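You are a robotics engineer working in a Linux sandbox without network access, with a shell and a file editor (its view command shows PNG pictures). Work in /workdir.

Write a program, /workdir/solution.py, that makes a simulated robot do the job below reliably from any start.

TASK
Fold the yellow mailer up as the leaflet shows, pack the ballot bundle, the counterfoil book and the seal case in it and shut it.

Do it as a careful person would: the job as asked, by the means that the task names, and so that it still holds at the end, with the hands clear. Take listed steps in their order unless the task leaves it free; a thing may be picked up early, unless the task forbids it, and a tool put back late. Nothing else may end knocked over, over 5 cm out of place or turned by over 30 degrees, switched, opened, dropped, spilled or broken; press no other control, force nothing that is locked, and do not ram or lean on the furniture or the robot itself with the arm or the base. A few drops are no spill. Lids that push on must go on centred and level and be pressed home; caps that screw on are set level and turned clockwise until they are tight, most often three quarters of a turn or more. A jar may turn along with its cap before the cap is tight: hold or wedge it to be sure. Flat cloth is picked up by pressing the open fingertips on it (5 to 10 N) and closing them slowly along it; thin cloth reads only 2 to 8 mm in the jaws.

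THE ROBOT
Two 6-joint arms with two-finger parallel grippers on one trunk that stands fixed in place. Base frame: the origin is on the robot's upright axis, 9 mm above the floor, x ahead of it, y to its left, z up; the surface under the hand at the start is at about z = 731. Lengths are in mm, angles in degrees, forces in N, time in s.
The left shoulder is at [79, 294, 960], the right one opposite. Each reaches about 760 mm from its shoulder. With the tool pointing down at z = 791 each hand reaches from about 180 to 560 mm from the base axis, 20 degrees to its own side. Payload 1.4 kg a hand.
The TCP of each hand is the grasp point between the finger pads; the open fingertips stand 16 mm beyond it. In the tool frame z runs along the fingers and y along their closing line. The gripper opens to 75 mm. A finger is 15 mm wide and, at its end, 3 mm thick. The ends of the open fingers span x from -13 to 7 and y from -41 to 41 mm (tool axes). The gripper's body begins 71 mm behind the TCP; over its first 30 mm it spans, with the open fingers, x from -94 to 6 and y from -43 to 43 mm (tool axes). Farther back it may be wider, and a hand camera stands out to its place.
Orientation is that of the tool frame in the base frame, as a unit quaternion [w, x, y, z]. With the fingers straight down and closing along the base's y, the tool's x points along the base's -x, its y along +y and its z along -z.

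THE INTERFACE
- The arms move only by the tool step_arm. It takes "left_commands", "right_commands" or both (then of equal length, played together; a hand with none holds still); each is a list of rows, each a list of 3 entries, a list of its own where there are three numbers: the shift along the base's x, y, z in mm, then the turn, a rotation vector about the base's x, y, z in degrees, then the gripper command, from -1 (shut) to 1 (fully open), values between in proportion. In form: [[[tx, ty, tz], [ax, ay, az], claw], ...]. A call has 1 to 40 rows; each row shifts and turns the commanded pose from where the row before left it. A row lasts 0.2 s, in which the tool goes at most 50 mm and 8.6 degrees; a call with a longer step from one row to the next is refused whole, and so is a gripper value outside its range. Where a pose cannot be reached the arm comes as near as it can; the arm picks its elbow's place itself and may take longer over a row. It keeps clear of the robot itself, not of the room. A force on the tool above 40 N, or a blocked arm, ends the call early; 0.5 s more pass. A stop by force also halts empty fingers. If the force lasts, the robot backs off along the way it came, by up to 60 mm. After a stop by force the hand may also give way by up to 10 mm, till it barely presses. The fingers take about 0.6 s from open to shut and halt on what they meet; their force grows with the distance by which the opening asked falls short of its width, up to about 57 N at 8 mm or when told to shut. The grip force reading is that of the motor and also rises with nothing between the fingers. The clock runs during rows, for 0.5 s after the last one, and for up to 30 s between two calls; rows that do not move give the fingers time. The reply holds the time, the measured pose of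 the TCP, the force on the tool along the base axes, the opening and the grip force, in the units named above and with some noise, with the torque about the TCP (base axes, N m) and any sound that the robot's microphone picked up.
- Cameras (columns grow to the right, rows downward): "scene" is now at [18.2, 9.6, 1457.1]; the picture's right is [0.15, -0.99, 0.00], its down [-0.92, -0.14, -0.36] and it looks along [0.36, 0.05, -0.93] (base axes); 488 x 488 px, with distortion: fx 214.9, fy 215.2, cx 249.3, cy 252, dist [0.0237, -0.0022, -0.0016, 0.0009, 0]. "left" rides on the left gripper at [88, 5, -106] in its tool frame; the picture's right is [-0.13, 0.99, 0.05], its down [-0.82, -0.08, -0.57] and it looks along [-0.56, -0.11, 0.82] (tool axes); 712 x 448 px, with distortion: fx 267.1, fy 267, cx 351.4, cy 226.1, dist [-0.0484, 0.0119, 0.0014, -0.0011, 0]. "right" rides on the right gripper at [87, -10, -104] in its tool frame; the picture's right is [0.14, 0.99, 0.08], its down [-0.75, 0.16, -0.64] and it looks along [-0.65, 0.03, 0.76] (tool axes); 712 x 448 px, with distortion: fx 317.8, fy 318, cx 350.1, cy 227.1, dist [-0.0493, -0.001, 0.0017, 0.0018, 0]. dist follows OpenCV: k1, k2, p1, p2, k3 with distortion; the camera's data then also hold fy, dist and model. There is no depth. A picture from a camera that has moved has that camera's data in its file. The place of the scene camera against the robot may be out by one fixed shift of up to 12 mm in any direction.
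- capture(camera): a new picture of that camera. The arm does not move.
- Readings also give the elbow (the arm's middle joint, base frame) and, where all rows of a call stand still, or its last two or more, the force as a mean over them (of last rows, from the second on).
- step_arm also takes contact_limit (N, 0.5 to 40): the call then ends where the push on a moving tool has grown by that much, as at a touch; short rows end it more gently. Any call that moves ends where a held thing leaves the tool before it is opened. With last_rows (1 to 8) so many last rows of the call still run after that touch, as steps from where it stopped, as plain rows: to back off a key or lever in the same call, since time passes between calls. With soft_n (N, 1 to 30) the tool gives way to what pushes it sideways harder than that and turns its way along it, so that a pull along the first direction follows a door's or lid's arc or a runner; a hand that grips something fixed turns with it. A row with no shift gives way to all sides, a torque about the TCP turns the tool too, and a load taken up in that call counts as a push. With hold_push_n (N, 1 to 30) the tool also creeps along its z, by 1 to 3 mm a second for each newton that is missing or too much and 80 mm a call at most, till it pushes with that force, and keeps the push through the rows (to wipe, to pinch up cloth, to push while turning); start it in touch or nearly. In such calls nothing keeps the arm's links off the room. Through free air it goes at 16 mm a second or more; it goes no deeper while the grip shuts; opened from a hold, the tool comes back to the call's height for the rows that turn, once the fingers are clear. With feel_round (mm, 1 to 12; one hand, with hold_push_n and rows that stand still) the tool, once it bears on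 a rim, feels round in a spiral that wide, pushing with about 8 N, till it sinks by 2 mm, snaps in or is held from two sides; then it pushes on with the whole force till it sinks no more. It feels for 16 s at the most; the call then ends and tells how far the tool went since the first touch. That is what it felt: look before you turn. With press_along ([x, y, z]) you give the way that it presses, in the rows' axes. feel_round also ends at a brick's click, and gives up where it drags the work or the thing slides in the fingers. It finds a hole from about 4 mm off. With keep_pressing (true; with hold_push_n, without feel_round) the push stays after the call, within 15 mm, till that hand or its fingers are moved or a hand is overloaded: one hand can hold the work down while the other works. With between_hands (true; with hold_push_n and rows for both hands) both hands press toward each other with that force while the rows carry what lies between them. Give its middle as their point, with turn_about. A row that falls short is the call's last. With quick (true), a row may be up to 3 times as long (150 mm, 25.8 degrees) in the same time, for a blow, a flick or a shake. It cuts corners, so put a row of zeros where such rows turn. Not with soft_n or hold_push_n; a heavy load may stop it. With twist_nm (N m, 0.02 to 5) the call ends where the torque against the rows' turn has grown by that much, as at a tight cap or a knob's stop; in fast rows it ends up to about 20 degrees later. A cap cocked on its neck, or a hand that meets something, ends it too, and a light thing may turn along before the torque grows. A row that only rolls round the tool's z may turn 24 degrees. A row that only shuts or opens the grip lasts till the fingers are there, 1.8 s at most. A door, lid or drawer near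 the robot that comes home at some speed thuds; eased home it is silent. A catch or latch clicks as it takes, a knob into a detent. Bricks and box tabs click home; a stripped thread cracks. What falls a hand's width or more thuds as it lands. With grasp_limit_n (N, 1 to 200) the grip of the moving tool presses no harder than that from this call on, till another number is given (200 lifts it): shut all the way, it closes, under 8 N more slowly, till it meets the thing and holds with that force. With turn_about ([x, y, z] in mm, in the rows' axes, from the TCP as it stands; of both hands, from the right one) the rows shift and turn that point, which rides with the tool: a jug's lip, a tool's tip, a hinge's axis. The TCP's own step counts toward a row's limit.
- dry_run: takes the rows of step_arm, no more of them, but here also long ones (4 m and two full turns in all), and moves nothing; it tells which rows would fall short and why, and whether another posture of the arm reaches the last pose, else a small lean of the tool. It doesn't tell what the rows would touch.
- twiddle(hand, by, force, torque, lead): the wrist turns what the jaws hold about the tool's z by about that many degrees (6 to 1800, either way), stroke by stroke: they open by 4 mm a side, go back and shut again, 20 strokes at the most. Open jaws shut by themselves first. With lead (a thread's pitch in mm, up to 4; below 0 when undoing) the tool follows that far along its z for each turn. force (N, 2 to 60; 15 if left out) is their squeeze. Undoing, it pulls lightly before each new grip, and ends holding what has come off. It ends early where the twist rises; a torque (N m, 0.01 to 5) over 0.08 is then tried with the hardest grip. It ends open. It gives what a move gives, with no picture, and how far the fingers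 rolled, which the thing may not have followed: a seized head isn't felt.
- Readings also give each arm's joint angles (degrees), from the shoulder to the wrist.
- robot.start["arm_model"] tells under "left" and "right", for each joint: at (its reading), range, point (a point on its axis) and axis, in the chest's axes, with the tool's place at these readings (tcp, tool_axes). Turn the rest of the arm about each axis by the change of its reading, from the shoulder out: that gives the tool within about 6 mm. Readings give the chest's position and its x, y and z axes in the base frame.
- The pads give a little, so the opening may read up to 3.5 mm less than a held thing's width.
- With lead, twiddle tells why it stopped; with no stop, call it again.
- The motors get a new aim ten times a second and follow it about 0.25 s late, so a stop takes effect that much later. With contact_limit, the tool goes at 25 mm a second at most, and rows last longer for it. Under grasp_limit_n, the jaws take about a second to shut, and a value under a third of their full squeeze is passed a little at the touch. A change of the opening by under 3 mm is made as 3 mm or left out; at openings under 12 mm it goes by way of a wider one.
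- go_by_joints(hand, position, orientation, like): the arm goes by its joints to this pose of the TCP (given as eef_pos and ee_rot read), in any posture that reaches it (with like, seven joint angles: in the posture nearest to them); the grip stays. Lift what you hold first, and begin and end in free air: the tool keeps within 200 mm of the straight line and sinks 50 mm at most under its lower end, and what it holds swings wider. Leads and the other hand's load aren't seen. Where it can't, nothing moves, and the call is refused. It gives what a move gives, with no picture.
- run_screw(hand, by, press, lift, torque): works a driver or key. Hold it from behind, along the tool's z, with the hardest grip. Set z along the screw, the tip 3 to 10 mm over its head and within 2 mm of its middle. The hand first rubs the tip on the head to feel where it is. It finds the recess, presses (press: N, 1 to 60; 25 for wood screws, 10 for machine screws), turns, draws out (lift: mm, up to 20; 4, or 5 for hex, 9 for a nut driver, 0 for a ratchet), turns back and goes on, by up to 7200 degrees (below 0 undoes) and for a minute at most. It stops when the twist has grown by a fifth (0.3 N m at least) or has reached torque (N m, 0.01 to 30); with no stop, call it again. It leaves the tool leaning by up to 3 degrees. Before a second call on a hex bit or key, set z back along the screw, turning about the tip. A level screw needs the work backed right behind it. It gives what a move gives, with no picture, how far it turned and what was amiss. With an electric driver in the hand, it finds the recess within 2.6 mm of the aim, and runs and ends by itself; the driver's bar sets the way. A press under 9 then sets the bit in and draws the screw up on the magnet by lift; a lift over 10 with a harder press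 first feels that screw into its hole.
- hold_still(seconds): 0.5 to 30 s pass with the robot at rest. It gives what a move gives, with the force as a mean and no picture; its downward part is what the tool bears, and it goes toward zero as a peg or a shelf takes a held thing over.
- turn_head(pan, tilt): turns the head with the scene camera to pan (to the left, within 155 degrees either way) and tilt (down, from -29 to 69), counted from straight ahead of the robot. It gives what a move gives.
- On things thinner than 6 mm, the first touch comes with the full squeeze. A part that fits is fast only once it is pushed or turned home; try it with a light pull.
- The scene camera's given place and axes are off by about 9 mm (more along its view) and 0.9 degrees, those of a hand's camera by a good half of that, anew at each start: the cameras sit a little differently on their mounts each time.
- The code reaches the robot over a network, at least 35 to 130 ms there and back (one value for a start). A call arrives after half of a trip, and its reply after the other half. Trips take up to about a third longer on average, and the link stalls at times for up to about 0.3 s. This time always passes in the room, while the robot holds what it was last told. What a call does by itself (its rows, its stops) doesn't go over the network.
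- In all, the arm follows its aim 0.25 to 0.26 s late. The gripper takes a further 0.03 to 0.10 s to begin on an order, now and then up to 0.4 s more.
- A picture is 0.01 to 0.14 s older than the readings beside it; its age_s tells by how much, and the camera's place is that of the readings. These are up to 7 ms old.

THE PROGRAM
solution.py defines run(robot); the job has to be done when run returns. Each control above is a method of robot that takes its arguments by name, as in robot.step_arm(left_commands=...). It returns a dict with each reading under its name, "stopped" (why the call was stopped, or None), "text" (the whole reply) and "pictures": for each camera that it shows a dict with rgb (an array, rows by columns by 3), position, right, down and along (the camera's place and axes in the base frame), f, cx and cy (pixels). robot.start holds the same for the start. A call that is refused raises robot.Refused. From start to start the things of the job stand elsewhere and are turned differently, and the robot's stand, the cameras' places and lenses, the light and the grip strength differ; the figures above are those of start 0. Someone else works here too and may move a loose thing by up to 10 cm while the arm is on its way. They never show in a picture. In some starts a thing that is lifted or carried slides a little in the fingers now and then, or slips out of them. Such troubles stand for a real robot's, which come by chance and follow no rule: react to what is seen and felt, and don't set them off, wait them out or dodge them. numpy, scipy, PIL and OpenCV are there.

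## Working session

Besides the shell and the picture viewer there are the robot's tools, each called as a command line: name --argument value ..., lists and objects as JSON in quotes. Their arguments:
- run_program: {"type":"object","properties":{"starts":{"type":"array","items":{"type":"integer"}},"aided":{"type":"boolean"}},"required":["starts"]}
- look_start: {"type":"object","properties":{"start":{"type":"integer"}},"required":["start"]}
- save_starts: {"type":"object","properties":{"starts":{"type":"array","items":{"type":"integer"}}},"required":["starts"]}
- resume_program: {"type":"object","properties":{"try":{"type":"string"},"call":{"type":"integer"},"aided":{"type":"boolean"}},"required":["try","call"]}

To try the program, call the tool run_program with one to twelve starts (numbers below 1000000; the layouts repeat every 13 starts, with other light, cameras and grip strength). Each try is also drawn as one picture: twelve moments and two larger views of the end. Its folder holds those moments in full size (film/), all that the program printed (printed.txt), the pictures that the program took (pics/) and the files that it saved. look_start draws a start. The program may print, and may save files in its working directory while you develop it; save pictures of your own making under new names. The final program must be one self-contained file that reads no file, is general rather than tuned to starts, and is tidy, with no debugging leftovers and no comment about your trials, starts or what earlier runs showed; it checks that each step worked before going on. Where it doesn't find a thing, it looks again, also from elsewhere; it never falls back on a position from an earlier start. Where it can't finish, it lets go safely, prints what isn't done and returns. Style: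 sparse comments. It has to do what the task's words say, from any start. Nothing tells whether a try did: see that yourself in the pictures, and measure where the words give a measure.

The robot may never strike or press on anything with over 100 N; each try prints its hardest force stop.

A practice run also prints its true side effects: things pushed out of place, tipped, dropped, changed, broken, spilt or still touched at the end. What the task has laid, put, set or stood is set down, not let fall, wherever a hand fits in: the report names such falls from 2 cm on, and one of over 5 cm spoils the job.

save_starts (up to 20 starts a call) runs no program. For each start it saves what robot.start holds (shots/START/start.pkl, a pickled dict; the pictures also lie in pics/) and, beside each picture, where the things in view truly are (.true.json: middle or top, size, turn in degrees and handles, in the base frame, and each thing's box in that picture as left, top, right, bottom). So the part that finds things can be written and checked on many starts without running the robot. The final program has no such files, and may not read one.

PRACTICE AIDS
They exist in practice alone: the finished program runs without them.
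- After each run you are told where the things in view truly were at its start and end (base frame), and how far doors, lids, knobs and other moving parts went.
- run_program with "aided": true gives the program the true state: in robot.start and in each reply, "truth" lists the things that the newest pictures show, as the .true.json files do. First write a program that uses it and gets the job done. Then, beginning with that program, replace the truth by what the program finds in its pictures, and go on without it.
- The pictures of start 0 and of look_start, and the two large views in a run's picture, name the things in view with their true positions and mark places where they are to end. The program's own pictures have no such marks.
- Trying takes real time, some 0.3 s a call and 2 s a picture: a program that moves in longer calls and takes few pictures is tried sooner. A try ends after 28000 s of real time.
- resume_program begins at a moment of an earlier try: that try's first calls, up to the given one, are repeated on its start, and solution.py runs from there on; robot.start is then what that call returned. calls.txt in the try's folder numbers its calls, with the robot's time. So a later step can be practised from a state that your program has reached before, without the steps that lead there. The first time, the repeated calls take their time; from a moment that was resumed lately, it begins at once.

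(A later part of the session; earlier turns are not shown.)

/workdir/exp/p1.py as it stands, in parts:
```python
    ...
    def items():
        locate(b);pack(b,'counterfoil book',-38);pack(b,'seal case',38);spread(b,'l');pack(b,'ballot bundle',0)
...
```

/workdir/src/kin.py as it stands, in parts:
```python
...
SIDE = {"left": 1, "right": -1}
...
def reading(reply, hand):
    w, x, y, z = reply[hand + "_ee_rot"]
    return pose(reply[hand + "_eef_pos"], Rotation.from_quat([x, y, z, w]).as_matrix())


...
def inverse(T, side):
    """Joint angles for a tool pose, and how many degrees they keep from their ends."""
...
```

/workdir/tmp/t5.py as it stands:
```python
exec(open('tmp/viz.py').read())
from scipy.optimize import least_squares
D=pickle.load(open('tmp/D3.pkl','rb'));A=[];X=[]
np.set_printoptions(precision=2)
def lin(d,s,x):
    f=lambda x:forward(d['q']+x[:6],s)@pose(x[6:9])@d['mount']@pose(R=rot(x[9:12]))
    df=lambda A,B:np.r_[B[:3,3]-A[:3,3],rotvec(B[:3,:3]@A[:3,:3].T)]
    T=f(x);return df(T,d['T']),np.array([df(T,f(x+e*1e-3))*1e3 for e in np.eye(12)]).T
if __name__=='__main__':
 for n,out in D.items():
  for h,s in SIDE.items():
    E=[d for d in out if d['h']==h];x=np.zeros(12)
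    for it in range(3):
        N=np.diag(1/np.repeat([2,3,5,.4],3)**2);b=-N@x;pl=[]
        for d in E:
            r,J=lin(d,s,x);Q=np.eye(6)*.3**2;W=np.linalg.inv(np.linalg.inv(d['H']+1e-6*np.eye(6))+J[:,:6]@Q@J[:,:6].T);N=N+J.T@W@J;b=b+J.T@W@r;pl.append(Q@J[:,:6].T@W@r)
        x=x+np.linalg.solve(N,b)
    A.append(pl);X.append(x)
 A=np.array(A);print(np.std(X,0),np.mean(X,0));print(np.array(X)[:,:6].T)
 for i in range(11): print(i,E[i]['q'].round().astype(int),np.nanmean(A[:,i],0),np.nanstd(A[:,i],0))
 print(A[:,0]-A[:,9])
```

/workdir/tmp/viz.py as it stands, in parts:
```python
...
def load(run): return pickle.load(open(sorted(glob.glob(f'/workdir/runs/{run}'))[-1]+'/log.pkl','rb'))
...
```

```bash
cd /workdir && cat runs/068_start0/out.txt | cut -c1-220; ls runs/068_start0 runs/068_start0/film; cat sheet.py crop.py
```

```text
-- 16
220  r[ 131.9 -272.6    0. ] e[-4.  -2.4 -5. ] F[-1 -1  3] box[0 0 0] y0 t0 lfe=90 liw=99 llw=19 low=90 lwt=81 riw=93 rlw=1 row=90 rwt=87
221 (45.6, 16.7) r[ 134.9 -273.3   -0.3] e[-1.  -3.2 -5.3] F[-1  0  1] box[0 0 0] y0 t0 lfe=90 liw=99 llw=19 low=90 lwt=81 riw=93 rlw=1 row=90 rwt=87
224  r[ -3.5 -42.5   5.5] e[-4.5 -4.5 -2. ] F[-2 -2  5] box[0 1 0] y0 t0 bw=90 fw=89 lfe=90 liw=99 low=90 lwt=81 riw=93 rlw=1 row=90 rwt=87
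counterfoil book (array([ -3. , -45. ,   9.3]), 0.0)
232  l[-132.2  388.8    2.7] e[-4.  -1.2 -2.3] F[0 0 1] box[0 1 0] y0 t0 bw=90 fw=89 liw=99 low=90 rfe=90 riw=93 rlw=1 row=90 rwt=87
233 (47.8, 14.7) l[-133.8  389.8    1.5] e[-5.6 -0.2 -3.5] F[0 0 1] box[0 1 0] y0 t0 bw=90 fw=89 liw=99 low=90 rfe=90 riw=93 rlw=1 row=90 rwt=87
236  l[-1.1 39.5  4.9] e[-2.1  1.5 -2.6] F[0 0 2] box[0 1 0] y0 t0 bw=90 fw=89 liw=99 llw=19 low=90 lwt=81 rfe=90 riw=93 row=90 rwt=87
seal case (array([ 6. , 40. ,  9.3]), -2.0)
248  l[115.1 337.3   3.9] e[-2.5  0.3 -1.1] F[0 0 1] box[ 1 -2  0] y0 t0 fw=89 liw=99 llw=19 low=90 lwt=81 rfe=90 riw=93 rlw=1 row=90 rwt=87
249 (53.5, 15.2) l[113.5 337.7   0.7] e[-4.   0.7 -4.3] F[-2  0  0] box[ 1 -2  0] y0 t0 fw=89 liw=99 llw=19 low=90 lwt=81 rfe=90 riw=93 rlw=1 row=90 rwt=87
252  l[-2.7  3.1  7.5] e[-3.7  3.1  0. ] F[-1  1  2] box[ 1 -2  0] y0 t0 bw=90 fw=89 liw=99 low=90 lwt=81 rfe=90 riw=93 rlw=1 row=90 rwt=87
ballot bundle (array([-3. ,  4. ,  9.3]), 180.0)
258 == mark t=534 box[ 1 -2  0] y0 t0 fw=89 lfe=90 liw=99 llw=19 low=90 lwt=81 rfe=90 riw=93 rlw=1 row=90 rwt=87
-- 17
263 ((0, 0, 0), 69.6) l[102.6 142.  138.2] e[-1.8  0.5 -1.8] F[ 3  0 -2] box[ 0 -4  0] y0 t0 bw=90 fw=89 llw=19 low=90 lwt=81 rfe=90 riw=94 rlw=1 row=90 rwt=87
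264 ((25, 1.2, 7), 69.6) l[ 75.8 137.9 138.1] e[-1.5 -0.1 -1.9] F[3 1 0] box[ 0 -4  0] y0 t0 bw=90 fw=89 liw=99 llw=30 low=90 lwt=81 rfe=90 riw=94 rlw=1 row=90 rwt=87
265 ((50, 2.4, 4), 69.6) l[ 61.3 126.5 138. ] e[-2.1  0.2 -1.9] F[3 2 0] box[ 0 -4  0] y0 t0 fw=89 liw=99 llw=51 low=90 lwt=81 lid=3 rfe=90 riw=94 rlw=1 row=90 rwt=87
266 ((75, 2.7, 0), 69.6) l[ 55.7 107.8 140.2] e[-1.1 -0.8  0.3] F[3 4 0] box[ 0 -4  0] y0 t0 fw=89 liw=99 llw=74 low=90 lwt=81 lid=4 rfe=90 riw=94 rlw=1 row=90 rwt=87
267 ((95, 2.8, 0), 69.8) l[ 50.3  89.9 139.9] e[-4.1 -2.5 -0.1] F[ 2  3 -1] box[ 0 -4  0] y0 t0 fw=89 liw=99 llw=97 low=90 lwt=81 lid=1 rfe=90 riw=94 row=90 rwt=87
268 ((120, 2.8, 0), 55.0) l[ 45.5  69.7 141.9] e[-5.7 -3.6  1.9] F[ 0  1 -1] box[ 0 -4  0] y0 t0 fw=89 liw=99 llw=119 low=90 lwt=81 lid=-2 rfe=90 riw=94 row=90 rwt=87
269 ((150, 2.8, 0), 38.9) l[ 53.6  54.8 142.2] e[-2.8 -1.2  2.2] F[-1  2  0] box[ 0 -4  0] y0 t0 fw=89 liw=99 llw=139 low=90 lwt=81 lid=-3 rfe=90 riw=94 row=90 rwt=87
270 ((175, 2.8, 0), 24.2) l[ 60.9  50.7 140.5] e[-4.   0.9  0.5] F[-5  0  1] box[ 0 -4  0] y0 t0 bw=89 fw=89 liw=99 llw=155 lwt=81 lid=-2 rfe=90 riw=94 row=90 rwt=87
271  box[ 0 -3  0] y0 t0 bw=90 fw=89 liw=99 llw=170 lwt=81 rfe=90 riw=94 row=90 rwt=87
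273  box[ 0 -3  0] y0 t0 bw=90 fw=89 lfe=90 llw=91 lwt=81 lid=-1 rfe=90 riw=94 rlw=1 row=90 rwt=87
275 == mark t=566 box[ 0 -3  0] y0 t0 bw=90 fw=89 llw=91 lwt=81 lid=-1 rbe=90 rfe=90 riw=94 rlw=1 row=90 rwt=87
-- 18
279 2.6 l[-70.2  56.8  37.9] e[-3.7  1.8 -4.1] F[-1  0  4] box[-2  0  0] y1 t0 bw=90 fw=90 lfe=90 liw=99 llw=91 low=90 lwt=81 lid=-1 rfe=90 rlw=1 rwt=86
281 ((0, 0, 0), 69.6) r[ 102.5 -144.2  132.6] e[-1.9 -2.7 -7.4] F[ 4 -1  0] box[-2  0  0] y1 t0 bw=90 fw=90 lfe=90 liw=99 llw=91 low=90 lwt=81 lid=1 rbe=90 rlw=3 rwt=86
282 ((25, 1.2, 7), 69.4) r[  78.1 -140.6  134.2] e[ 0.8 -2.7 -5.8] F[ 5 -2  0] box[-3 -1  1] y0 t1 fw=91 lfe=90 liw=99 llw=91 low=90 lwt=81 rbe=90 riw=94 rlw=13 row=90 rwt=86
283 ((50, 2.4, 4), 69.4) r[  63.9 -132.8  132.4] e[ 0.6 -6.6 -7.5] F[ 5 -4 -1] box[-4 -1  1] y0 t1 fw=91 lfe=90 liw=99 llw=91 low=90 lwt=81 rbe=90 riw=94 rlw=32 row=90 rwt=86
284 ((75, 2.7, 0), 69.6) r[  54.8 -110.5  133.8] e[-2.  -1.9 -6.1] F[ 1 -3  1] box[-4 -1  0] y0 t0 fw=90 lfe=90 liw=99 low=90 lwt=81 lid=4 rbe=90 riw=94 rlw=79 row=90 rwt=86
285 ((95, 2.8, 0), 69.6) r[ 49.2 -91.6 134.3] e[-5.2  0.8 -5.7] F[ 0 -2  1] box[-3 -1  0] y0 t0 fw=90 lfe=90 liw=99 low=90 lwt=81 rbe=90 riw=94 rlw=103 row=90 rwt=86
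286 ((120, 2.8, 0), 53.8) r[ 44.2 -71.6 134.2] e[-7.1  1.7 -5.8] F[ 3 -2  0] box[-3 -1  0] y0 t0 fw=90 lfe=90 liw=99 low=90 lwt=81 lid=-1 rbe=90 riw=94 rlw=123 row=90 rwt=86
287 ((150, 2.8, 0), 31.9) r[ 52.2 -58.7 134.8] e[-4.1 -2.7 -5.2] F[-3 -2  1] box[-3  0  0] y1 t0 fw=90 lfe=90 liw=99 low=90 lwt=81 lid=-1 rbe=90 riw=94 rlw=146 rwt=86
288 ((175, 2.8, 0), 10.6) r[ 61.5 -53.2 133.5] e[-3.4 -3.5 -6.5] F[ 0 -1  0] box[-3  0  0] y1 t0 bw=90 fw=90 lfe=90 liw=99 low=90 lwt=81 rbe=90 rlw=171 rwt=86
289  box[-3  0  0] y1 t0 bw=90 fw=90 lfe=90 liw=99 low=90 lwt=81 rbe=90 rlw=171 rwt=86
291  box[-3  0  0] y1 t0 bw=90 fw=90 lfe=90 liw=99 llw=91 low=90 lwt=81 lid=-1 rfe=90 rlw=95 rwt=86
293 == mark t=603 box[-3  0  0] y1 t0 bw=90 fw=90 lbe=90 lfe=90 liw=99 llw=91 low=90 lwt=81 lid=-1 rlw=95 rwt=86
-- 19
295 2.2 r[ 64.7 -39.9 229.1] e[-1.8  0.1 -9.1] F[-1 -1  3] box[-3 -1  0] y0 t0 bw=90 fw=90 lbe=90 lfe=90 liw=99 llw=91 low=90 lwt=81 lid=2 rlw=94 tf=-2
296 (-3, 50, 0, 2) r[ 47.4 -40.8 227.6] e[ 0.4 -0.8  1. ] F[0 2 1] box[-3 -1  0] y1 t0 bw=90 fw=90 lbe=90 lfe=90 liw=99 llw=91 low=90 lwt=81 lid=3 rlw=94 tf=45
297 (-12, 85, 0, 2.5) r[ 61.3 -41.3 213.3] e[ 2.3 -1.3  3.4] F[-1  1  3] box[-3 -1  0] y1 t0 bw=87 fw=90 lbe=90 lfe=90 liw=99 llw=91 low=90 lwt=81 lid=-4 rlw=94 tf=81
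298 (-24, 108, 0, 3) r[ 83.7 -42.6 201.3] e[ 0.4 -2.6  6.5] F[-4 -1  4] box[-3 -1  0] y1 t0 bw=85 fw=90 lbe=90 lfe=90 liw=99 low=90 lwt=81 lid=-11 rlw=93 rwt=86 tf=102
301  box[-3 -2  0] y1 t0 bw=90 fw=90 lbe=90 lfe=90 liw=99 llw=91 low=90 lwt=81 rlw=93 rwt=86 tf=41
302  r[ 84.2 -42.1 238.6] e[-3.7 -2.1 -9.4] F[-1  0 -1] box[-3 -2  0] y1 t0 bw=90 fw=90 lbe=90 lfe=90 liw=99 llw=91 low=90 lwt=81 lid=1 rlw=93 tf=41
303 (45, 70.1) r[ 73.  -41.9 235.8] e[ 3.3 -1.9 -1.7] F[ 4 -1  1] box[-3 -2  0] y1 t0 bw=90 fw=90 lbe=90 lfe=90 liw=99 llw=91 low=90 lwt=81 lid=3 rlw=93 tf=44
  >> 304  ['the left forearm leant on something, up to 4 N']
304 (70, 70.1) r[ 72.8 -42.1 235.9] e[15.4 -2.1 15.4] F[ 4 -1  7] box[-3 -2  0] y1 t0 bw=90 fw=90 lbe=90 lfe=90 liw=99 llw=91 low=90 lwt=81 lid=2 rlw=93 tf=46
  >> 305  ['the left forearm leant on something, up to 6 N']
305 (95, 69.8) r[ 84.6 -42.3 225.8] e[31.2 -2.3 25.8] F[ 3 -2 12] box[-3 -2  0] y1 t0 bw=90 fw=90 lbe=90 lfe=90 liw=99 llw=91 low=90 lwt=81 lid=-3 rlw=93 tf=67
  >> 306  ['the left forearm leant on something, up to 5 N']
306 (120, 49.9) r[ 71.1 -37.8 199.7] e[22.7  2.2 19.8] F[-2 -1 12] box[-3 -2  0] y1 t0 bw=89 fw=90 lbe=90 lfe=90 liw=99 llw=91 low=90 lwt=81 lid=5 rlw=93 tf=118
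307 (132, 42.2) r[ 45.9 -42.4 160.3] e[ -3.9  -2.4 -11.3] F[0 0 3] box[-3 -2  0] y1 t0 fw=90 lbe=90 lfe=90 liw=99 llw=91 low=90 lwt=81 lid=3 rlw=93 rwt=86 tf=138
308  r[ 46.2 -42.6 160.1] e[ -3.7  -2.6 -11.5] F[0 0 3] box[-3 -2  0] y1 t0 bw=89 fw=90 llw=91 lwt=81 lid=3 rbe=90 riw=94 rlw=93 row=90 rwt=86 tf=138
310 == mark t=638 box[-3 -2  0] y1 t0 bw=89 fw=90 llw=91 lwt=81 lid=3 rbe=90 riw=94 rlw=93 row=90 rwt=86 tf=138
-- 20
311 (15, 42.2) r[ 18.5 -45.7 154.1] e[ -2.4  -5.7 -11.5] F[4 1 1] box[-15  -6   0] y-1 t0 bw=91 fw=90 llw=90 lwt=81 lid=10 rbe=90 riw=94 rlw=93 row=90 rwt=86 tf=142
312 (30, 42.5) r[  0.4 -44.3 146. ] e[ 2.  -4.3 -4.6] F[4 2 1] box[-17  -6   0] y-1 t0 bw=91 fw=90 llw=90 lwt=81 lid=23 rbe=90 riw=94 rlw=93 row=90 rwt=86 tf=143
313 (45, 42.5) r[-16.1 -43.2 131.4] e[ 3.2 -3.2  1.1] F[1 0 3] box[-17  -6   0] y-1 t0 bw=91 fw=90 llw=90 lwt=81 lid=37 rbe=90 riw=94 rlw=93 row=90 rwt=86 tf=143
314 (58, 42.7) r[-29.6 -41.7 104.2] e[ 0.5 -1.7 -5.4] F[0 0 5] box[-17  -6   0] y0 t0 bw=91 fw=90 llw=90 lwt=81 lid=56 rbe=90 riw=94 rlw=93 row=90 rwt=86 tf=142
  >> 315  ['stopped in row 4 (right hand): the held thing left the tool; the commanded pose is now the measured one']
316 (70, 42.0) r[-35.8 -42.1  87.9] e[-0.2 -2.1 -0.7] F[-2  0  6] box[-16  -5   0] y0 t0 bw=91 fw=90 llw=90 lwt=81 lid=67 rbe=90 riw=94 rlw=93 row=90 rwt=86 tf=142
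318 == mark t=648 box[-16  -5   0] y0 t0 bw=91 fw=90 liw=99 llw=90 lwt=81 lid=67 riw=94 rlw=93 row=90 rwt=86 tf=142
-- 21
320  l[-16.7  45.3  97.7] e[-4.   5.3 -6. ] F[-2  2  5] box[-16  -5   0] y0 t0 fw=90 liw=99 llw=90 low=90 lwt=81 lid=72 riw=94 rlw=93 row=90 rwt=86 tf=145
321  l[-15.4  43.6  98.6] e[-2.7  3.6 -5.2] F[-1  0  2] box[-14  -7   0] y1 t0 fw=89 lbe=90 liw=99 llw=90 low=90 lwt=81 lid=71 riw=94 rlw=93 rwt=86 tf=103
324 (10, 4) l[-19.1  43.3  83.4] e[-2.3  3.3 -6.1] F[1 1 6] box[-14  -7   0] y1 t0 bw=91 fw=89 liw=99 llw=89 low=90 lwt=81 lid=83 rlw=93 row=90 rwt=86 tf=96
325 (0, 4) l[-20.   43.4  73.6] e[-1.5  3.4 -1.2] F[1 2 5] box[-14  -7   0] y1 t0 bw=91 fw=89 liw=99 llw=89 low=90 lwt=81 lid=91 rlw=93 row=90 rwt=86 tf=89
326 (0, 8) l[-20.   44.2  72.6] e[-1.5  4.2 -2.2] F[-1  1 11] box[-14  -7   0] y1 t0 bw=91 fw=89 liw=99 llw=89 low=90 lwt=81 lid=91 rlw=93 row=90 rwt=86 tf=89
327 (0, 12) l[-20.3  44.8  71.8] e[-1.8  4.8 -3. ] F[-1  2 15] box[-14  -7   0] y1 t0 bw=91 fw=89 liw=99 llw=89 low=90 lwt=81 lid=91 rlw=93 row=90 rwt=86 tf=89
329  l[-19.2  41.  142.7] e[-0.7  1.  -0.1] F[ 0  0 -2] box[-14  -7   0] y1 t0 bw=91 fw=89 liw=99 llw=89 low=90 lwt=81 lid=91 rfe=90 row=90 rwt=86 tf=89
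334 == mark t=680 box[-14  -7   0] y1 t0 bw=91 fw=89 lfe=90 liw=99 low=90 lwt=81 lid=91 rfe=90 riw=94 rlw=93 row=90 rwt=86 tf=89
wall 345
runs/068_start0:
calls.txt
film
film.png
log.pkl
marks.pkl
out.txt
pics
printed.txt
solution.py

runs/068_start0/film:
00_440s.png
01_464s.png
02_488s.png
03_516s.png
04_546s.png
05_577s.png
06_577s.png
07_608s.png
08_641s.png
09_678s.png
10_678s.png
11_680s.png
import sys,pickle,numpy as np,cv2,glob
# usage: sheet.py run [cols] [scale] [from] [to] [cams]
def rundir(a): 
    return a if '/' in a else sorted(glob.glob(f'runs/{a}*'))[-1]
d=rundir(sys.argv[1]); L=pickle.load(open(d+'/log.pkl','rb'))
cols=int(sys.argv[2]) if len(sys.argv)>2 else 4; sc=float(sys.argv[3]) if len(sys.argv)>3 else .6
a=int(sys.argv[4]) if len(sys.argv)>4 else 1; z=int(sys.argv[5]) if len(sys.argv)>5 else 99999
cams=sys.argv[6] if len(sys.argv)>6 else 'lrs'
ims=[]
for i,e in enumerate(L):
    if a<=i<=z:
        for c,p in e['reply'].get('pictures',{}).items():
            if c[0] not in cams: continue
            im=p['rgb']
            if c=='scene': im=cv2.resize(im[95:284,94:394],(712,448),interpolation=cv2.INTER_CUBIC)
            else: im=im[::-1,::-1]
            im=(255*(im/255.)**0.7).astype(np.uint8)
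            im=cv2.resize(im,None,fx=sc,fy=sc,interpolation=cv2.INTER_AREA if sc<1 else cv2.INTER_CUBIC)
            cv2.putText(im,f"{i} {c[0]} {e['tag']}",(4,14),0,.5,(0,255,255),1);ims.append(im)
while len(ims)%cols: ims.append(ims[0]*0)
W=np.vstack([np.hstack(ims[i:i+cols]) for i in range(0,len(ims),cols)])
cv2.imwrite('tmp/a.png',W[...,::-1]);print(d,W.shape)
import sys,pickle,numpy as np,cv2,glob
# usage: crop.py run scale idx:x0,y0,x1,y1 ...   (coordinates in the turned picture)
d=sorted(glob.glob(f'runs/{sys.argv[1]}*'))[-1]; L=pickle.load(open(d+'/log.pkl','rb'));sc=float(sys.argv[2]);ims=[]
for a in sys.argv[3:]:
    i,_,r=a.partition(':'); c,p=list(L[int(i)]['reply']['pictures'].items())[0]; im=p['rgb'] if c=='scene' else p['rgb'][::-1,::-1]
    if r: x0,y0,x1,y1=map(int,r.split(','));im=im[y0:y1,x0:x1]
    im=(255*(im/255.)**0.7).astype(np.uint8)
    ims.append(cv2.resize(im,None,fx=sc,fy=sc,interpolation=cv2.INTER_CUBIC))
H=max(i.shape[0] for i in ims)
cv2.imwrite('tmp/a.png',np.hstack([np.pad(i,((0,H-i.shape[0]),(0,4),(0,0))) for i in ims])[...,::-1])
```

View /workdir/runs/068_start0/film.png

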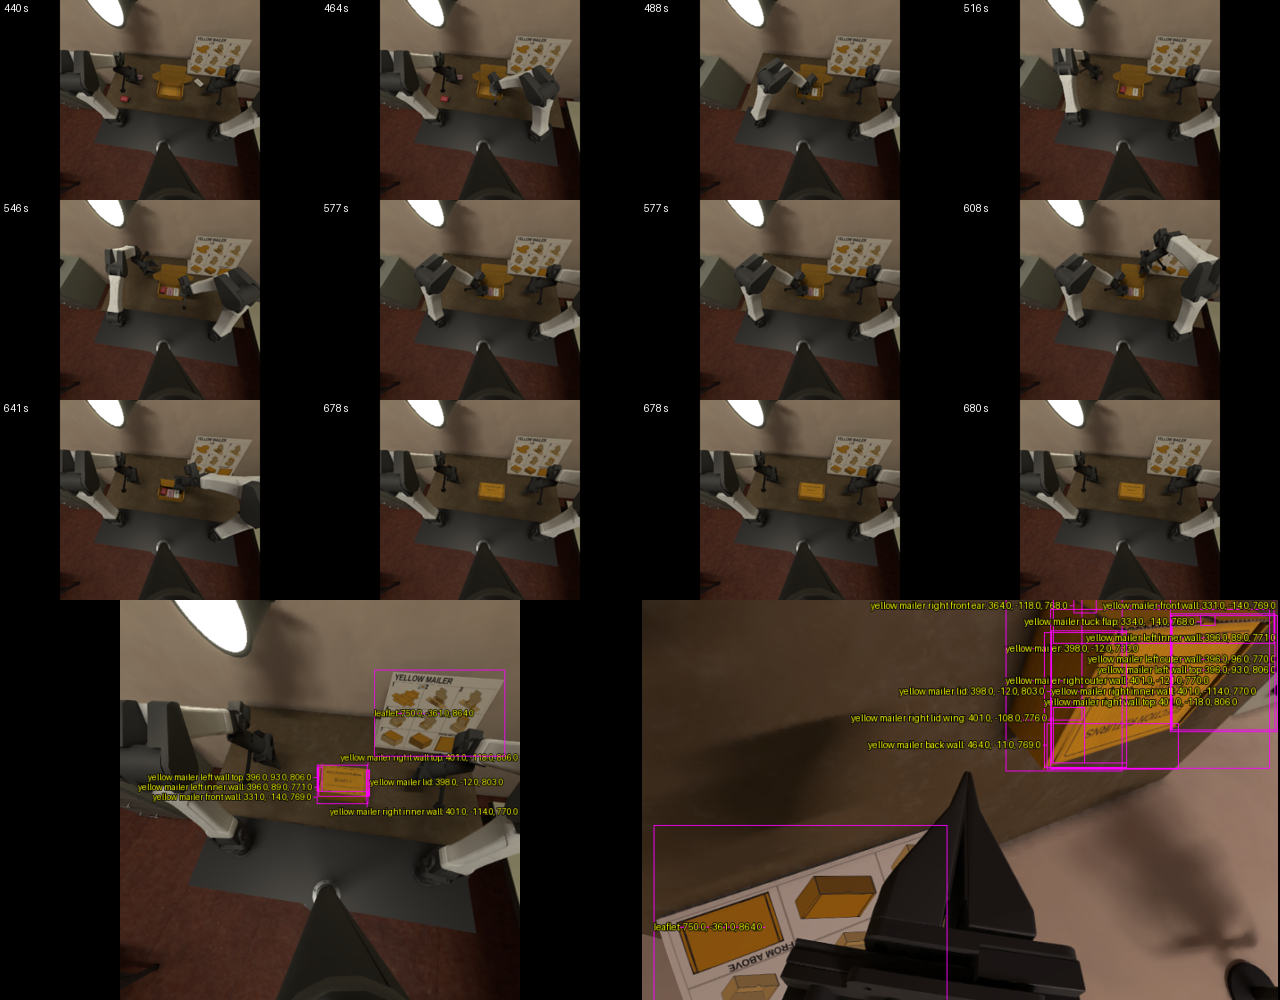

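```bash
cd /workdir && cat tmp/top.py; cat tmp/t6.py; cat tmp/t7.py; cat tmp/t8.py; cat tmp/clear.py; cat runs/068_start0/printed.txt | tail; python3 -c "
import json,glob
for f in glob.glob('shots/0/pics/*scene*.true.json'):
    for t in json.load(open(f))['things']: print(t)
" | cut -c1-330 | head -12
```

```text
exec(open('src/kin.py').read());exec(open('src/cam.py').read());exec(open('src/card.py').read())
import pickle,json,sys
ims=[]
for n in map(int,sys.argv[1:]):
    S=pickle.load(open(f'shots/{n}/start.pkl','rb'));v=View(S['pictures']['scene'])
    T={t['name']:t for t in json.load(open(f'shots/{n}/pics/000_scene.true.json'))['things']}
    z=T['yellow mailer']['foot_top_z'][0]
    X,Y=np.meshgrid(np.arange(950,100,-3.),np.arange(750,-750,-3.),indexing='ij')
    px=v.project(np.stack([X,Y,X*0+z],-1)).astype(np.float32)
    im=cv2.remap(v.rgb,px[...,0],px[...,1],cv2.INTER_CUBIC);im=(255*(im/255.)**.7).astype(np.uint8)
    for x in range(200,1000,200): cv2.putText(im,str(x),(0,int((950-x)/3)),0,.35,(0,255,255))
    cv2.putText(im,str(n),(40,20),0,.7,(255,255,0),2);ims.append(im)
while len(ims)%3: ims.append(ims[0]*0)
cv2.imwrite('tmp/a.png',np.vstack([np.hstack(ims[i:i+3]) for i in range(0,len(ims),3)])[...,::-1])
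exec(open('tmp/viz.py').read())
n=int(sys.argv[1])
L=load(f'069_start{n}');B=flat_truth(tdict(L));V=views(L)
tr=Tracker(740);S=L[0]['reply'];V0=[View(c,S['pictures'][c],S) for c in SIDE]
for v in V+V0: v.settle(tr.errors)
tr.search(V[0]);tr.fit([V[0]],(20,12,8));tr.fit(V[:3]+V0,(50,40,30,20,12,8,5,3,3),learn=True)
for i in range(3,21,2):
    W=[V[0],V[i],V[i+1]];[v.settle(tr.errors) for v in W];tr.fit(W,(20,12,8,5,3,3),learn=True)
[v.settle(tr.errors) for v in V]
print(np.array([tr.agreement(v)*100 for v in V]).round(),vec(*tr.fold.values()))
sheet([label(overlay(tr,v,.5),i) for i,v in enumerate(V[1:19]+V[:1])],4)
exec(open('tmp/viz.py').read())
# per view: camera pose and its 6x6 information against the true blank
D={}
for n in (1,2,3,4,5,6,7,21,48,10,11,12):
    L=load(f'069_start{n}');B=flat_truth(tdict(L));V=views(L);E=[e for e in L if e['call']=='capture']
    tr=Tracker(740);S=L[0]['reply'];V0=[View(c,S['pictures'][c],S) for c in SIDE]
    for v in V+V0: v.settle(tr.errors)
    tr.search(V[0]);tr.fit([V[0]],(20,12,8));tr.fit(V[:21]+V0,(50,40,30,20,12,8,5,3,3),learn=True)
    print(n,tr.frame[:3,3]-B[:3,3],'%.2f'%heading(inv(B)@tr.frame),tr.errors['left'][:9],tr.errors['right'][:9],min(tr.agreement(v) for v in V[1:21]).round(2))
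    out=[];P=folded(B,dict.fromkeys(CREASES,0.))
    for v,last in list(zip(V,[e['last'] for e in E]))[1:21]+[(v,S) for v in V0]:
        G=B@inv(tr.frame);v.balls[:,:3]=apply(G,v.balls[:,:3]);v.T=G@v.T;T0=v.T
        for it in range(6):
            v.eye=v.T[:3,3];e=Edges(v,P,3);J=-np.c_[e.normal,np.radians(np.cross(e.point-v.eye,e.normal))]
            w=e.length*e.strength**2*e.free/(4*(.3+(.3/e.scale)**2)+e.offset**2);H=J.T@(J*w[:,None])
            s=np.linalg.solve(H+np.diag([.02]*3+[.5]*3),J.T@(w*e.offset));v.T=pose(v.eye+s[:3],rot(s[3:])@v.T[:3,:3])
        out.append(dict(h=v.camera,q=v.joints[v.camera],mount=v.mount,T=v.T,H=H,last={k:x for k,x in last.items() if k!='pictures'},res=(apply(inv(B),e.point),e.offset,e.strength,e.scale,e.normal@B[:3,:3])))
    D[n]=out
pickle.dump(D,open('tmp/D3.pkl','wb'))
__name__='x';exec(open('tmp/t5.py').read())
from scipy.optimize import minimize
names=[f'q{i+1}' for i in range(6)]+['mx','my','mz','mrx','mry','mrz']+[f'gain{i+1}' for i in range(6)]+[f'L{k}{a}' for k in range(7) for a in('x','y','z','rx','ry','rz')]+[f'back{i+1}' for i in range(6)]+['T'+a for a in('rx','ry','rz')]+['W'+a for a in('rx','ry','rz')]+[f'sin2_{i+1}' for i in range(6)]+[f'cos2_{i+1}' for i in range(6)]
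P=[]
for n,out in D.items():
  for h,s in SIDE.items():
    E=[d for d in out if d['h']==h];x=np.zeros(12)
    for it in range(3):
        N=np.diag(1/np.repeat([.5,3,5,.4],3)**2);b=-N@x
        for d in E:
            r,J=lin(d,s,x);Q=np.eye(6)*.3**2;W=np.linalg.inv(np.linalg.inv(d['H']+1e-6*np.eye(6))+J[:,:6]@Q@J[:,:6].T);N=N+J.T@W@J;b=b+J.T@W@r
        x=x+np.linalg.solve(N,b)
    rows=[];prev=vec(-37,0,100,80,90,-37)
    for i,d in enumerate(E):
        r,J=lin(d,s,x);r=r+J@x;q=d['q']+x[:6];c=d['T'][:3,3]*[1,s,1];F=[np.eye(4)]+links(q);cols=[]
        fl=np.r_[1,s,1,s,1,s]
        for k,(T,at) in enumerate(zip(F,list(JOINT_AT)+[JOINT_AT[5]-[0,0,60]])):
            for a in T[:3,:3].T: cols.append(np.r_[a,0,0,0]*fl)
            for a in T[:3,:3].T: cols.append(np.r_[np.radians(np.cross(a,c-apply(T,at))),a]*fl)
        tc=apply(F[-1],TCP_REF)
        tl=[np.r_[np.radians(np.cross(a,c-tc)),a]*fl for a in list(F[-1][:3,:3].T)+list(np.eye(3))]
        back=np.clip((d['q']-prev)/1,-1,1)*(i<10);prev=d['q']
        rows.append((r,np.c_[J,J[:,:6]*np.radians(q-vec(0,20,110,30,70,10)),np.array(cols).T,J[:,:6]*back,np.array(tl).T,J[:,:6]*sin(2*q),J[:,:6]*cos(2*q)],np.linalg.inv(d['H']+1e-4*np.eye(6)),J[:,:6]))
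    P.append(rows)
from scipy.linalg import block_diag
PP=[(np.concatenate([a[0] for a in rows]),np.vstack([a[1] for a in rows]),block_diag(*[a[2] for a in rows]),block_diag(*[a[3]@a[3].T for a in rows])) for rows in P]
pickle.dump((names,PP),open('tmp/PP.pkl','wb'))
def nll(t):
    v=np.exp(t);f=0;g=np.zeros(len(t))
    for r,J,C,K in PP:
        S=(J*v[2:])@J.T+C*v[0]+K*v[1];Si=np.linalg.inv(S);a=Si@r;f+=r@a+np.linalg.slogdet(S)[1];M=Si-np.outer(a,a)
        g+=np.r_[(M*C).sum(),(M*K).sum(),((M@J)*J).sum(0)]*v
    return f/2,g/2
o=minimize(nll,np.r_[0,-3,np.full(len(names),-1.)],jac=True,method='L-BFGS-B',bounds=[(-12,6)]*(len(names)+2),options=dict(maxiter=300));sd=np.exp(o.x/2);print(o.fun,sd[:2])
v=sd**2;X=np.array([v[2:]*(J.T@np.linalg.solve((J*v[2:])@J.T+C*v[0]+K*v[1],r)) for r,J,C,K in PP])
for k,a,x in zip(names,sd[2:],X.T):
    if a>.03: print(k,'%.2f mean %.2f sd %.2f  lr-corr %.2f'%(a,x.mean(),x.std(),np.corrcoef(x[::2],x[1::2])[0,1]))
def hand_cloud(grip):
    parts={}
    F=[]
    for z in np.arange(16,-63,-4.):
        x0=np.interp(-z,[-16,25,42,52],[-7,-45,-70,-98]);t=np.interp(-z,[-16,50],[3,25]);i=np.interp(-z,[-16,50],[0,4])
        for s in(1,-1):
            for x in np.linspace(x0,5,max(2,int((5-x0)/5))): F+=[(x,s*(grip/2+i),z),(x,s*(grip/2+t),z)]
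            for y in np.linspace(i,t,5): F+=[(x0,s*(grip/2+y),z),(5,s*(grip/2+y),z)]
    F=np.array(F);parts['tip']=F[F[:,2]>0];parts['finger']=F[F[:,2]<=0]
    def box(lo,hi):
        g=np.stack(np.meshgrid(*[np.linspace(a,b,max(2,int((b-a)/5))) for a,b in zip(lo,hi)]),-1).reshape(-1,3)
        return g[(np.isclose(g,lo)|np.isclose(g,hi)).any(1)]
    parts['plate']=box([-96,-43,-80],[6,43,-62])
    parts['motor']=np.array([(-44+30*cos(a),30*sin(a),z) for a in range(0,360,15) for z in range(-200,-80,8)])
    parts['cam']=np.vstack([box([78,-22,-135],[112,22,-100]),box([-14,-10,-122],[80,10,-112])])
    return parts
_hc={}
def panel_dist(P,poly):
    a=poly[:,:2];d=np.roll(a,-1,0)-a;w=P[:,None,:2]-a
    t=np.clip((w*d).sum(-1)/(d*d).sum(-1),0,1);e=np.linalg.norm(w-t[...,None]*d,axis=-1).min(1)
    cross=((a[:,1]>P[:,None,1])!=((a+d)[:,1]>P[:,None,1]))&(w[...,0]<d[:,0]*w[...,1]/np.where(d[:,1]==0,1,d[:,1]))
    return np.hypot(np.where(cross.sum(1)%2==1,0,e),P[:,2])-1.5
def clearance(T,grip,angles,skip=(),under=12):
    g=int(round(grip/5)*5)
    if g not in _hc: _hc[g]=hand_cloud(g)
    out={}
    for n,F in folded(np.eye(4),angles).items():
        if n in skip: continue
        M=inv(F)@T@pose(-TIP)
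        for k,C in _hc[g].items():
            P=apply(M,C);P=P[abs(P[:,2])<under+2]
            if len(P):
                d=panel_dist(P,PANELS[n][3]).min()
                if d<under: out[k+'/'+n]=d
    return out
{'name': 'yellow mailer', 'centre': [376.0, -17.0, 733.0], 'size': [216.0, 133.0, 3.0], 'yaw': -98.0, 'tilt': 0, 'foot_top_z': [731.0, 734.0], 'box': [239, 212, 303, 258]}
{'name': 'ballot bundle', 'centre': [529.0, 334.0, 739.0], 'size': [90.0, 54.0, 16.0], 'yaw': 98.0, 'tilt': 0, 'foot_top_z': [731.0, 747.0], 'box': [188, 189, 202, 196]}
{'name': 'yellow mailer inside', 'top': [380.0, -18.0, 734.0], 'size': [172.0, 106.0], 'yaw': -98.0}
{'name': 'counterfoil book', 'centre': [549.0, -268.0, 739.0], 'size': [90.0, 46.0, 16.0], 'yaw': 46.0, 'tilt': 0, 'foot_top_z': [731.0, 747.0], 'box': [326, 192, 352, 215]}
{'name': 'seal case', 'centre': [283.0, 393.0, 739.0], 'size': [75.0, 48.0, 16.0], 'yaw': 85.0, 'tilt': 0, 'foot_top_z': [731.0, 747.0], 'box': [146, 233, 171, 250]}
{'name': 'yellow mailer left inner wall', 'centre': [406.0, 205.0, 733.0], 'handles': [[410.0, 233.0, 733.0]], 'moves': 'turns', 'axis': [0.99, -0.13, 0.0], 'pivot': [401.0, 169.0, 733.0], 'now': 0.0, 'shut_open': [90.0, 0.0], 'box': [202, 206, 229, 237]}
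{'name': 'yellow mailer left wall top', 'centre': [401.0, 166.0, 733.0], 'moves': 'turns', 'axis': [0.99, -0.13, 0.0], 'pivot': [400.0, 162.0, 733.0], 'now': 0.0, 'shut_open': [90.0, 0.0], 'box': [219, 208, 231, 237]}
{'name': 'yellow mailer left front ear', 'centre': [294.0, 130.0, 733.0], 'handles': [[301.0, 153.0, 733.0]], 'moves': 'turns', 'axis': [0.99, -0.13, 0.0], 'pivot': [288.0, 100.0, 733.0], 'now': -0.0, 'shut_open': [90.0, 0.0], 'box': [220, 240, 240, 260]}
{'name': 'yellow mailer left outer wall', 'centre': [396.0, 126.0, 733.0], 'moves': 'turns', 'axis': [0.99, -0.13, 0.0], 'pivot': [391.0, 90.0, 733.0], 'now': 0.0, 'shut_open': [90.0, 0.0], 'box': [220, 208, 249, 243]}
{'name': 'yellow mailer left back ear', 'centre': [495.0, 103.0, 733.0], 'handles': [[494.0, 128.0, 733.0]], 'moves': 'turns', 'axis': [0.99, -0.13, 0.0], 'pivot': [493.0, 73.0, 733.0], 'now': 0.0, 'shut_open': [90.0, 0.0], 'box': [235, 197, 254, 212]}
{'name': 'yellow mailer front wall', 'centre': [275.0, -4.0, 733.0], 'moves': 'turns', 'axis': [0.13, 0.99, 0.0], 'pivot': [311.0, -9.0, 733.0], 'now': 0.0, 'shut_open': [90.0, 0.0], 'box': [234, 243, 295, 276]}
{'name': 'yellow mailer right inner wall', 'centre': [347.0, -240.0, 733.0], 'handles': [[343.0, -268.0, 733.0]], 'moves': 'turns', 'axis': [-0.99, 0.13, 0.0], 'pivot': [352.0, -204.0, 733.0], 'now': 0.0, 'shut_open': [90.0, 0.0], 'box': [318, 232, 343, 266]}
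```

```bash
cd /workdir && cat > tmp/u1.py <<'E'
exec(open('tmp/viz.py').read())
for n in (1,2,3,7):
    L=load(f'069_start{n}')
    for h,s in SIDE.items():
        D=[]
        for e in L:
            r=e['reply']
            if 'left_eef_pos' in r:
                q=np.delete(r[h+'_joint angles'],2);D.append(np.r_[q,inverse(reading(r,h),s)[0]])
        D=np.array(D);sg=np.sign([np.corrcoef(D[:,i],D[:,6+i])[0,1] for i in range(6)])
        d=D[:,6:]-sg*D[:,:6]
        print(n,h,sg,d.mean(0).round(2).tolist(),d.std(0).round(2).tolist(),L[0]['reply']['chest position'])
print(L[0]['reply']['arm_model']['left'])
E
python3 tmp/u1.py
```

```text
1 left [1. 1. 1. 1. 1. 1.] [-0.03, 0.02, -0.03, 0.04, -0.02, -0.03] [0.05, 0.04, 0.07, 0.07, 0.05, 0.06] [0.1, 0.0, 959.9]
1 right [1. 1. 1. 1. 1. 1.] [0.01, 0.01, 0.0, -0.01, -0.0, 0.02] [0.03, 0.04, 0.07, 0.09, 0.05, 0.04] [0.1, 0.0, 959.9]
2 left [1. 1. 1. 1. 1. 1.] [-0.01, -0.01, -0.01, 0.02, 0.01, -0.01] [0.03, 0.06, 0.09, 0.11, 0.05, 0.06] [-0.0, 0.1, 960.0]
2 right [1. 1. 1. 1. 1. 1.] [-0.01, 0.02, -0.03, 0.04, -0.0, -0.02] [0.05, 0.04, 0.07, 0.05, 0.07, 0.07] [-0.0, 0.1, 960.0]
3 left [1. 1. 1. 1. 1. 1.] [-0.01, 0.01, -0.02, -0.0, 0.02, -0.01] [0.04, 0.04, 0.06, 0.08, 0.03, 0.05] [-0.1, -0.0, 960.1]
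3 right [1. 1. 1. 1. 1. 1.] [0.0, -0.03, -0.0, 0.01, -0.01, 0.0] [0.03, 0.03, 0.05, 0.08, 0.04, 0.06] [-0.1, -0.0, 960.1]
7 left [1. 1. 1. 1. 1. 1.] [-0.01, -0.01, 0.03, -0.02, -0.01, 0.03] [0.03, 0.03, 0.09, 0.1, 0.06, 0.05] [0.2, 0.0, 960.0]
7 right [1. 1. 1. 1. 1. 1.] [-0.03, -0.0, -0.02, 0.04, -0.01, -0.05] [0.03, 0.06, 0.06, 0.05, 0.03, 0.06] [0.2, 0.0, 960.0]
{'at': [-1.75, -9.46, 0.0, 109.95, 79.5, 89.44, -2.44], 'range': [[-148.0, 173.0], [-88.0, 118.0], [0.0, 0.0], [2.0, 175.0], [-88.0, 88.0], [2.0, 178.0], [-118.0, 118.0]], 'point': [[60.0, 300.0, -40.9], [80.0, 300.6, 0.0], [80.0, 300.6, 0.0], [36.6, 299.3, 260.4], [288.3, 306.9, 274.8], [327.8, 308.2, 200.8], [288.4, 306.6, 165.5]], 'axis': [[0.0, 0.0, -1.0], [-0.0305, 0.9995, 0.0], [0.0, 0.0, 0.0], [-0.0305, 0.9995, 0.0], [-0.0305, 0.9995, 0.0], [0.9995, 0.0305, 0.0002], [-0.0005, 0.0098, 1.0]], 'slides': [False, False, False, False, False, False, False], 'tcp': [244.4, 305.9, 34.5], 'tool_axes': [[-0.9999, 0.0121, -0.0006], [0.0121, 0.9999, -0.0098], [0.0005, -0.0098, -1.0]]}
```

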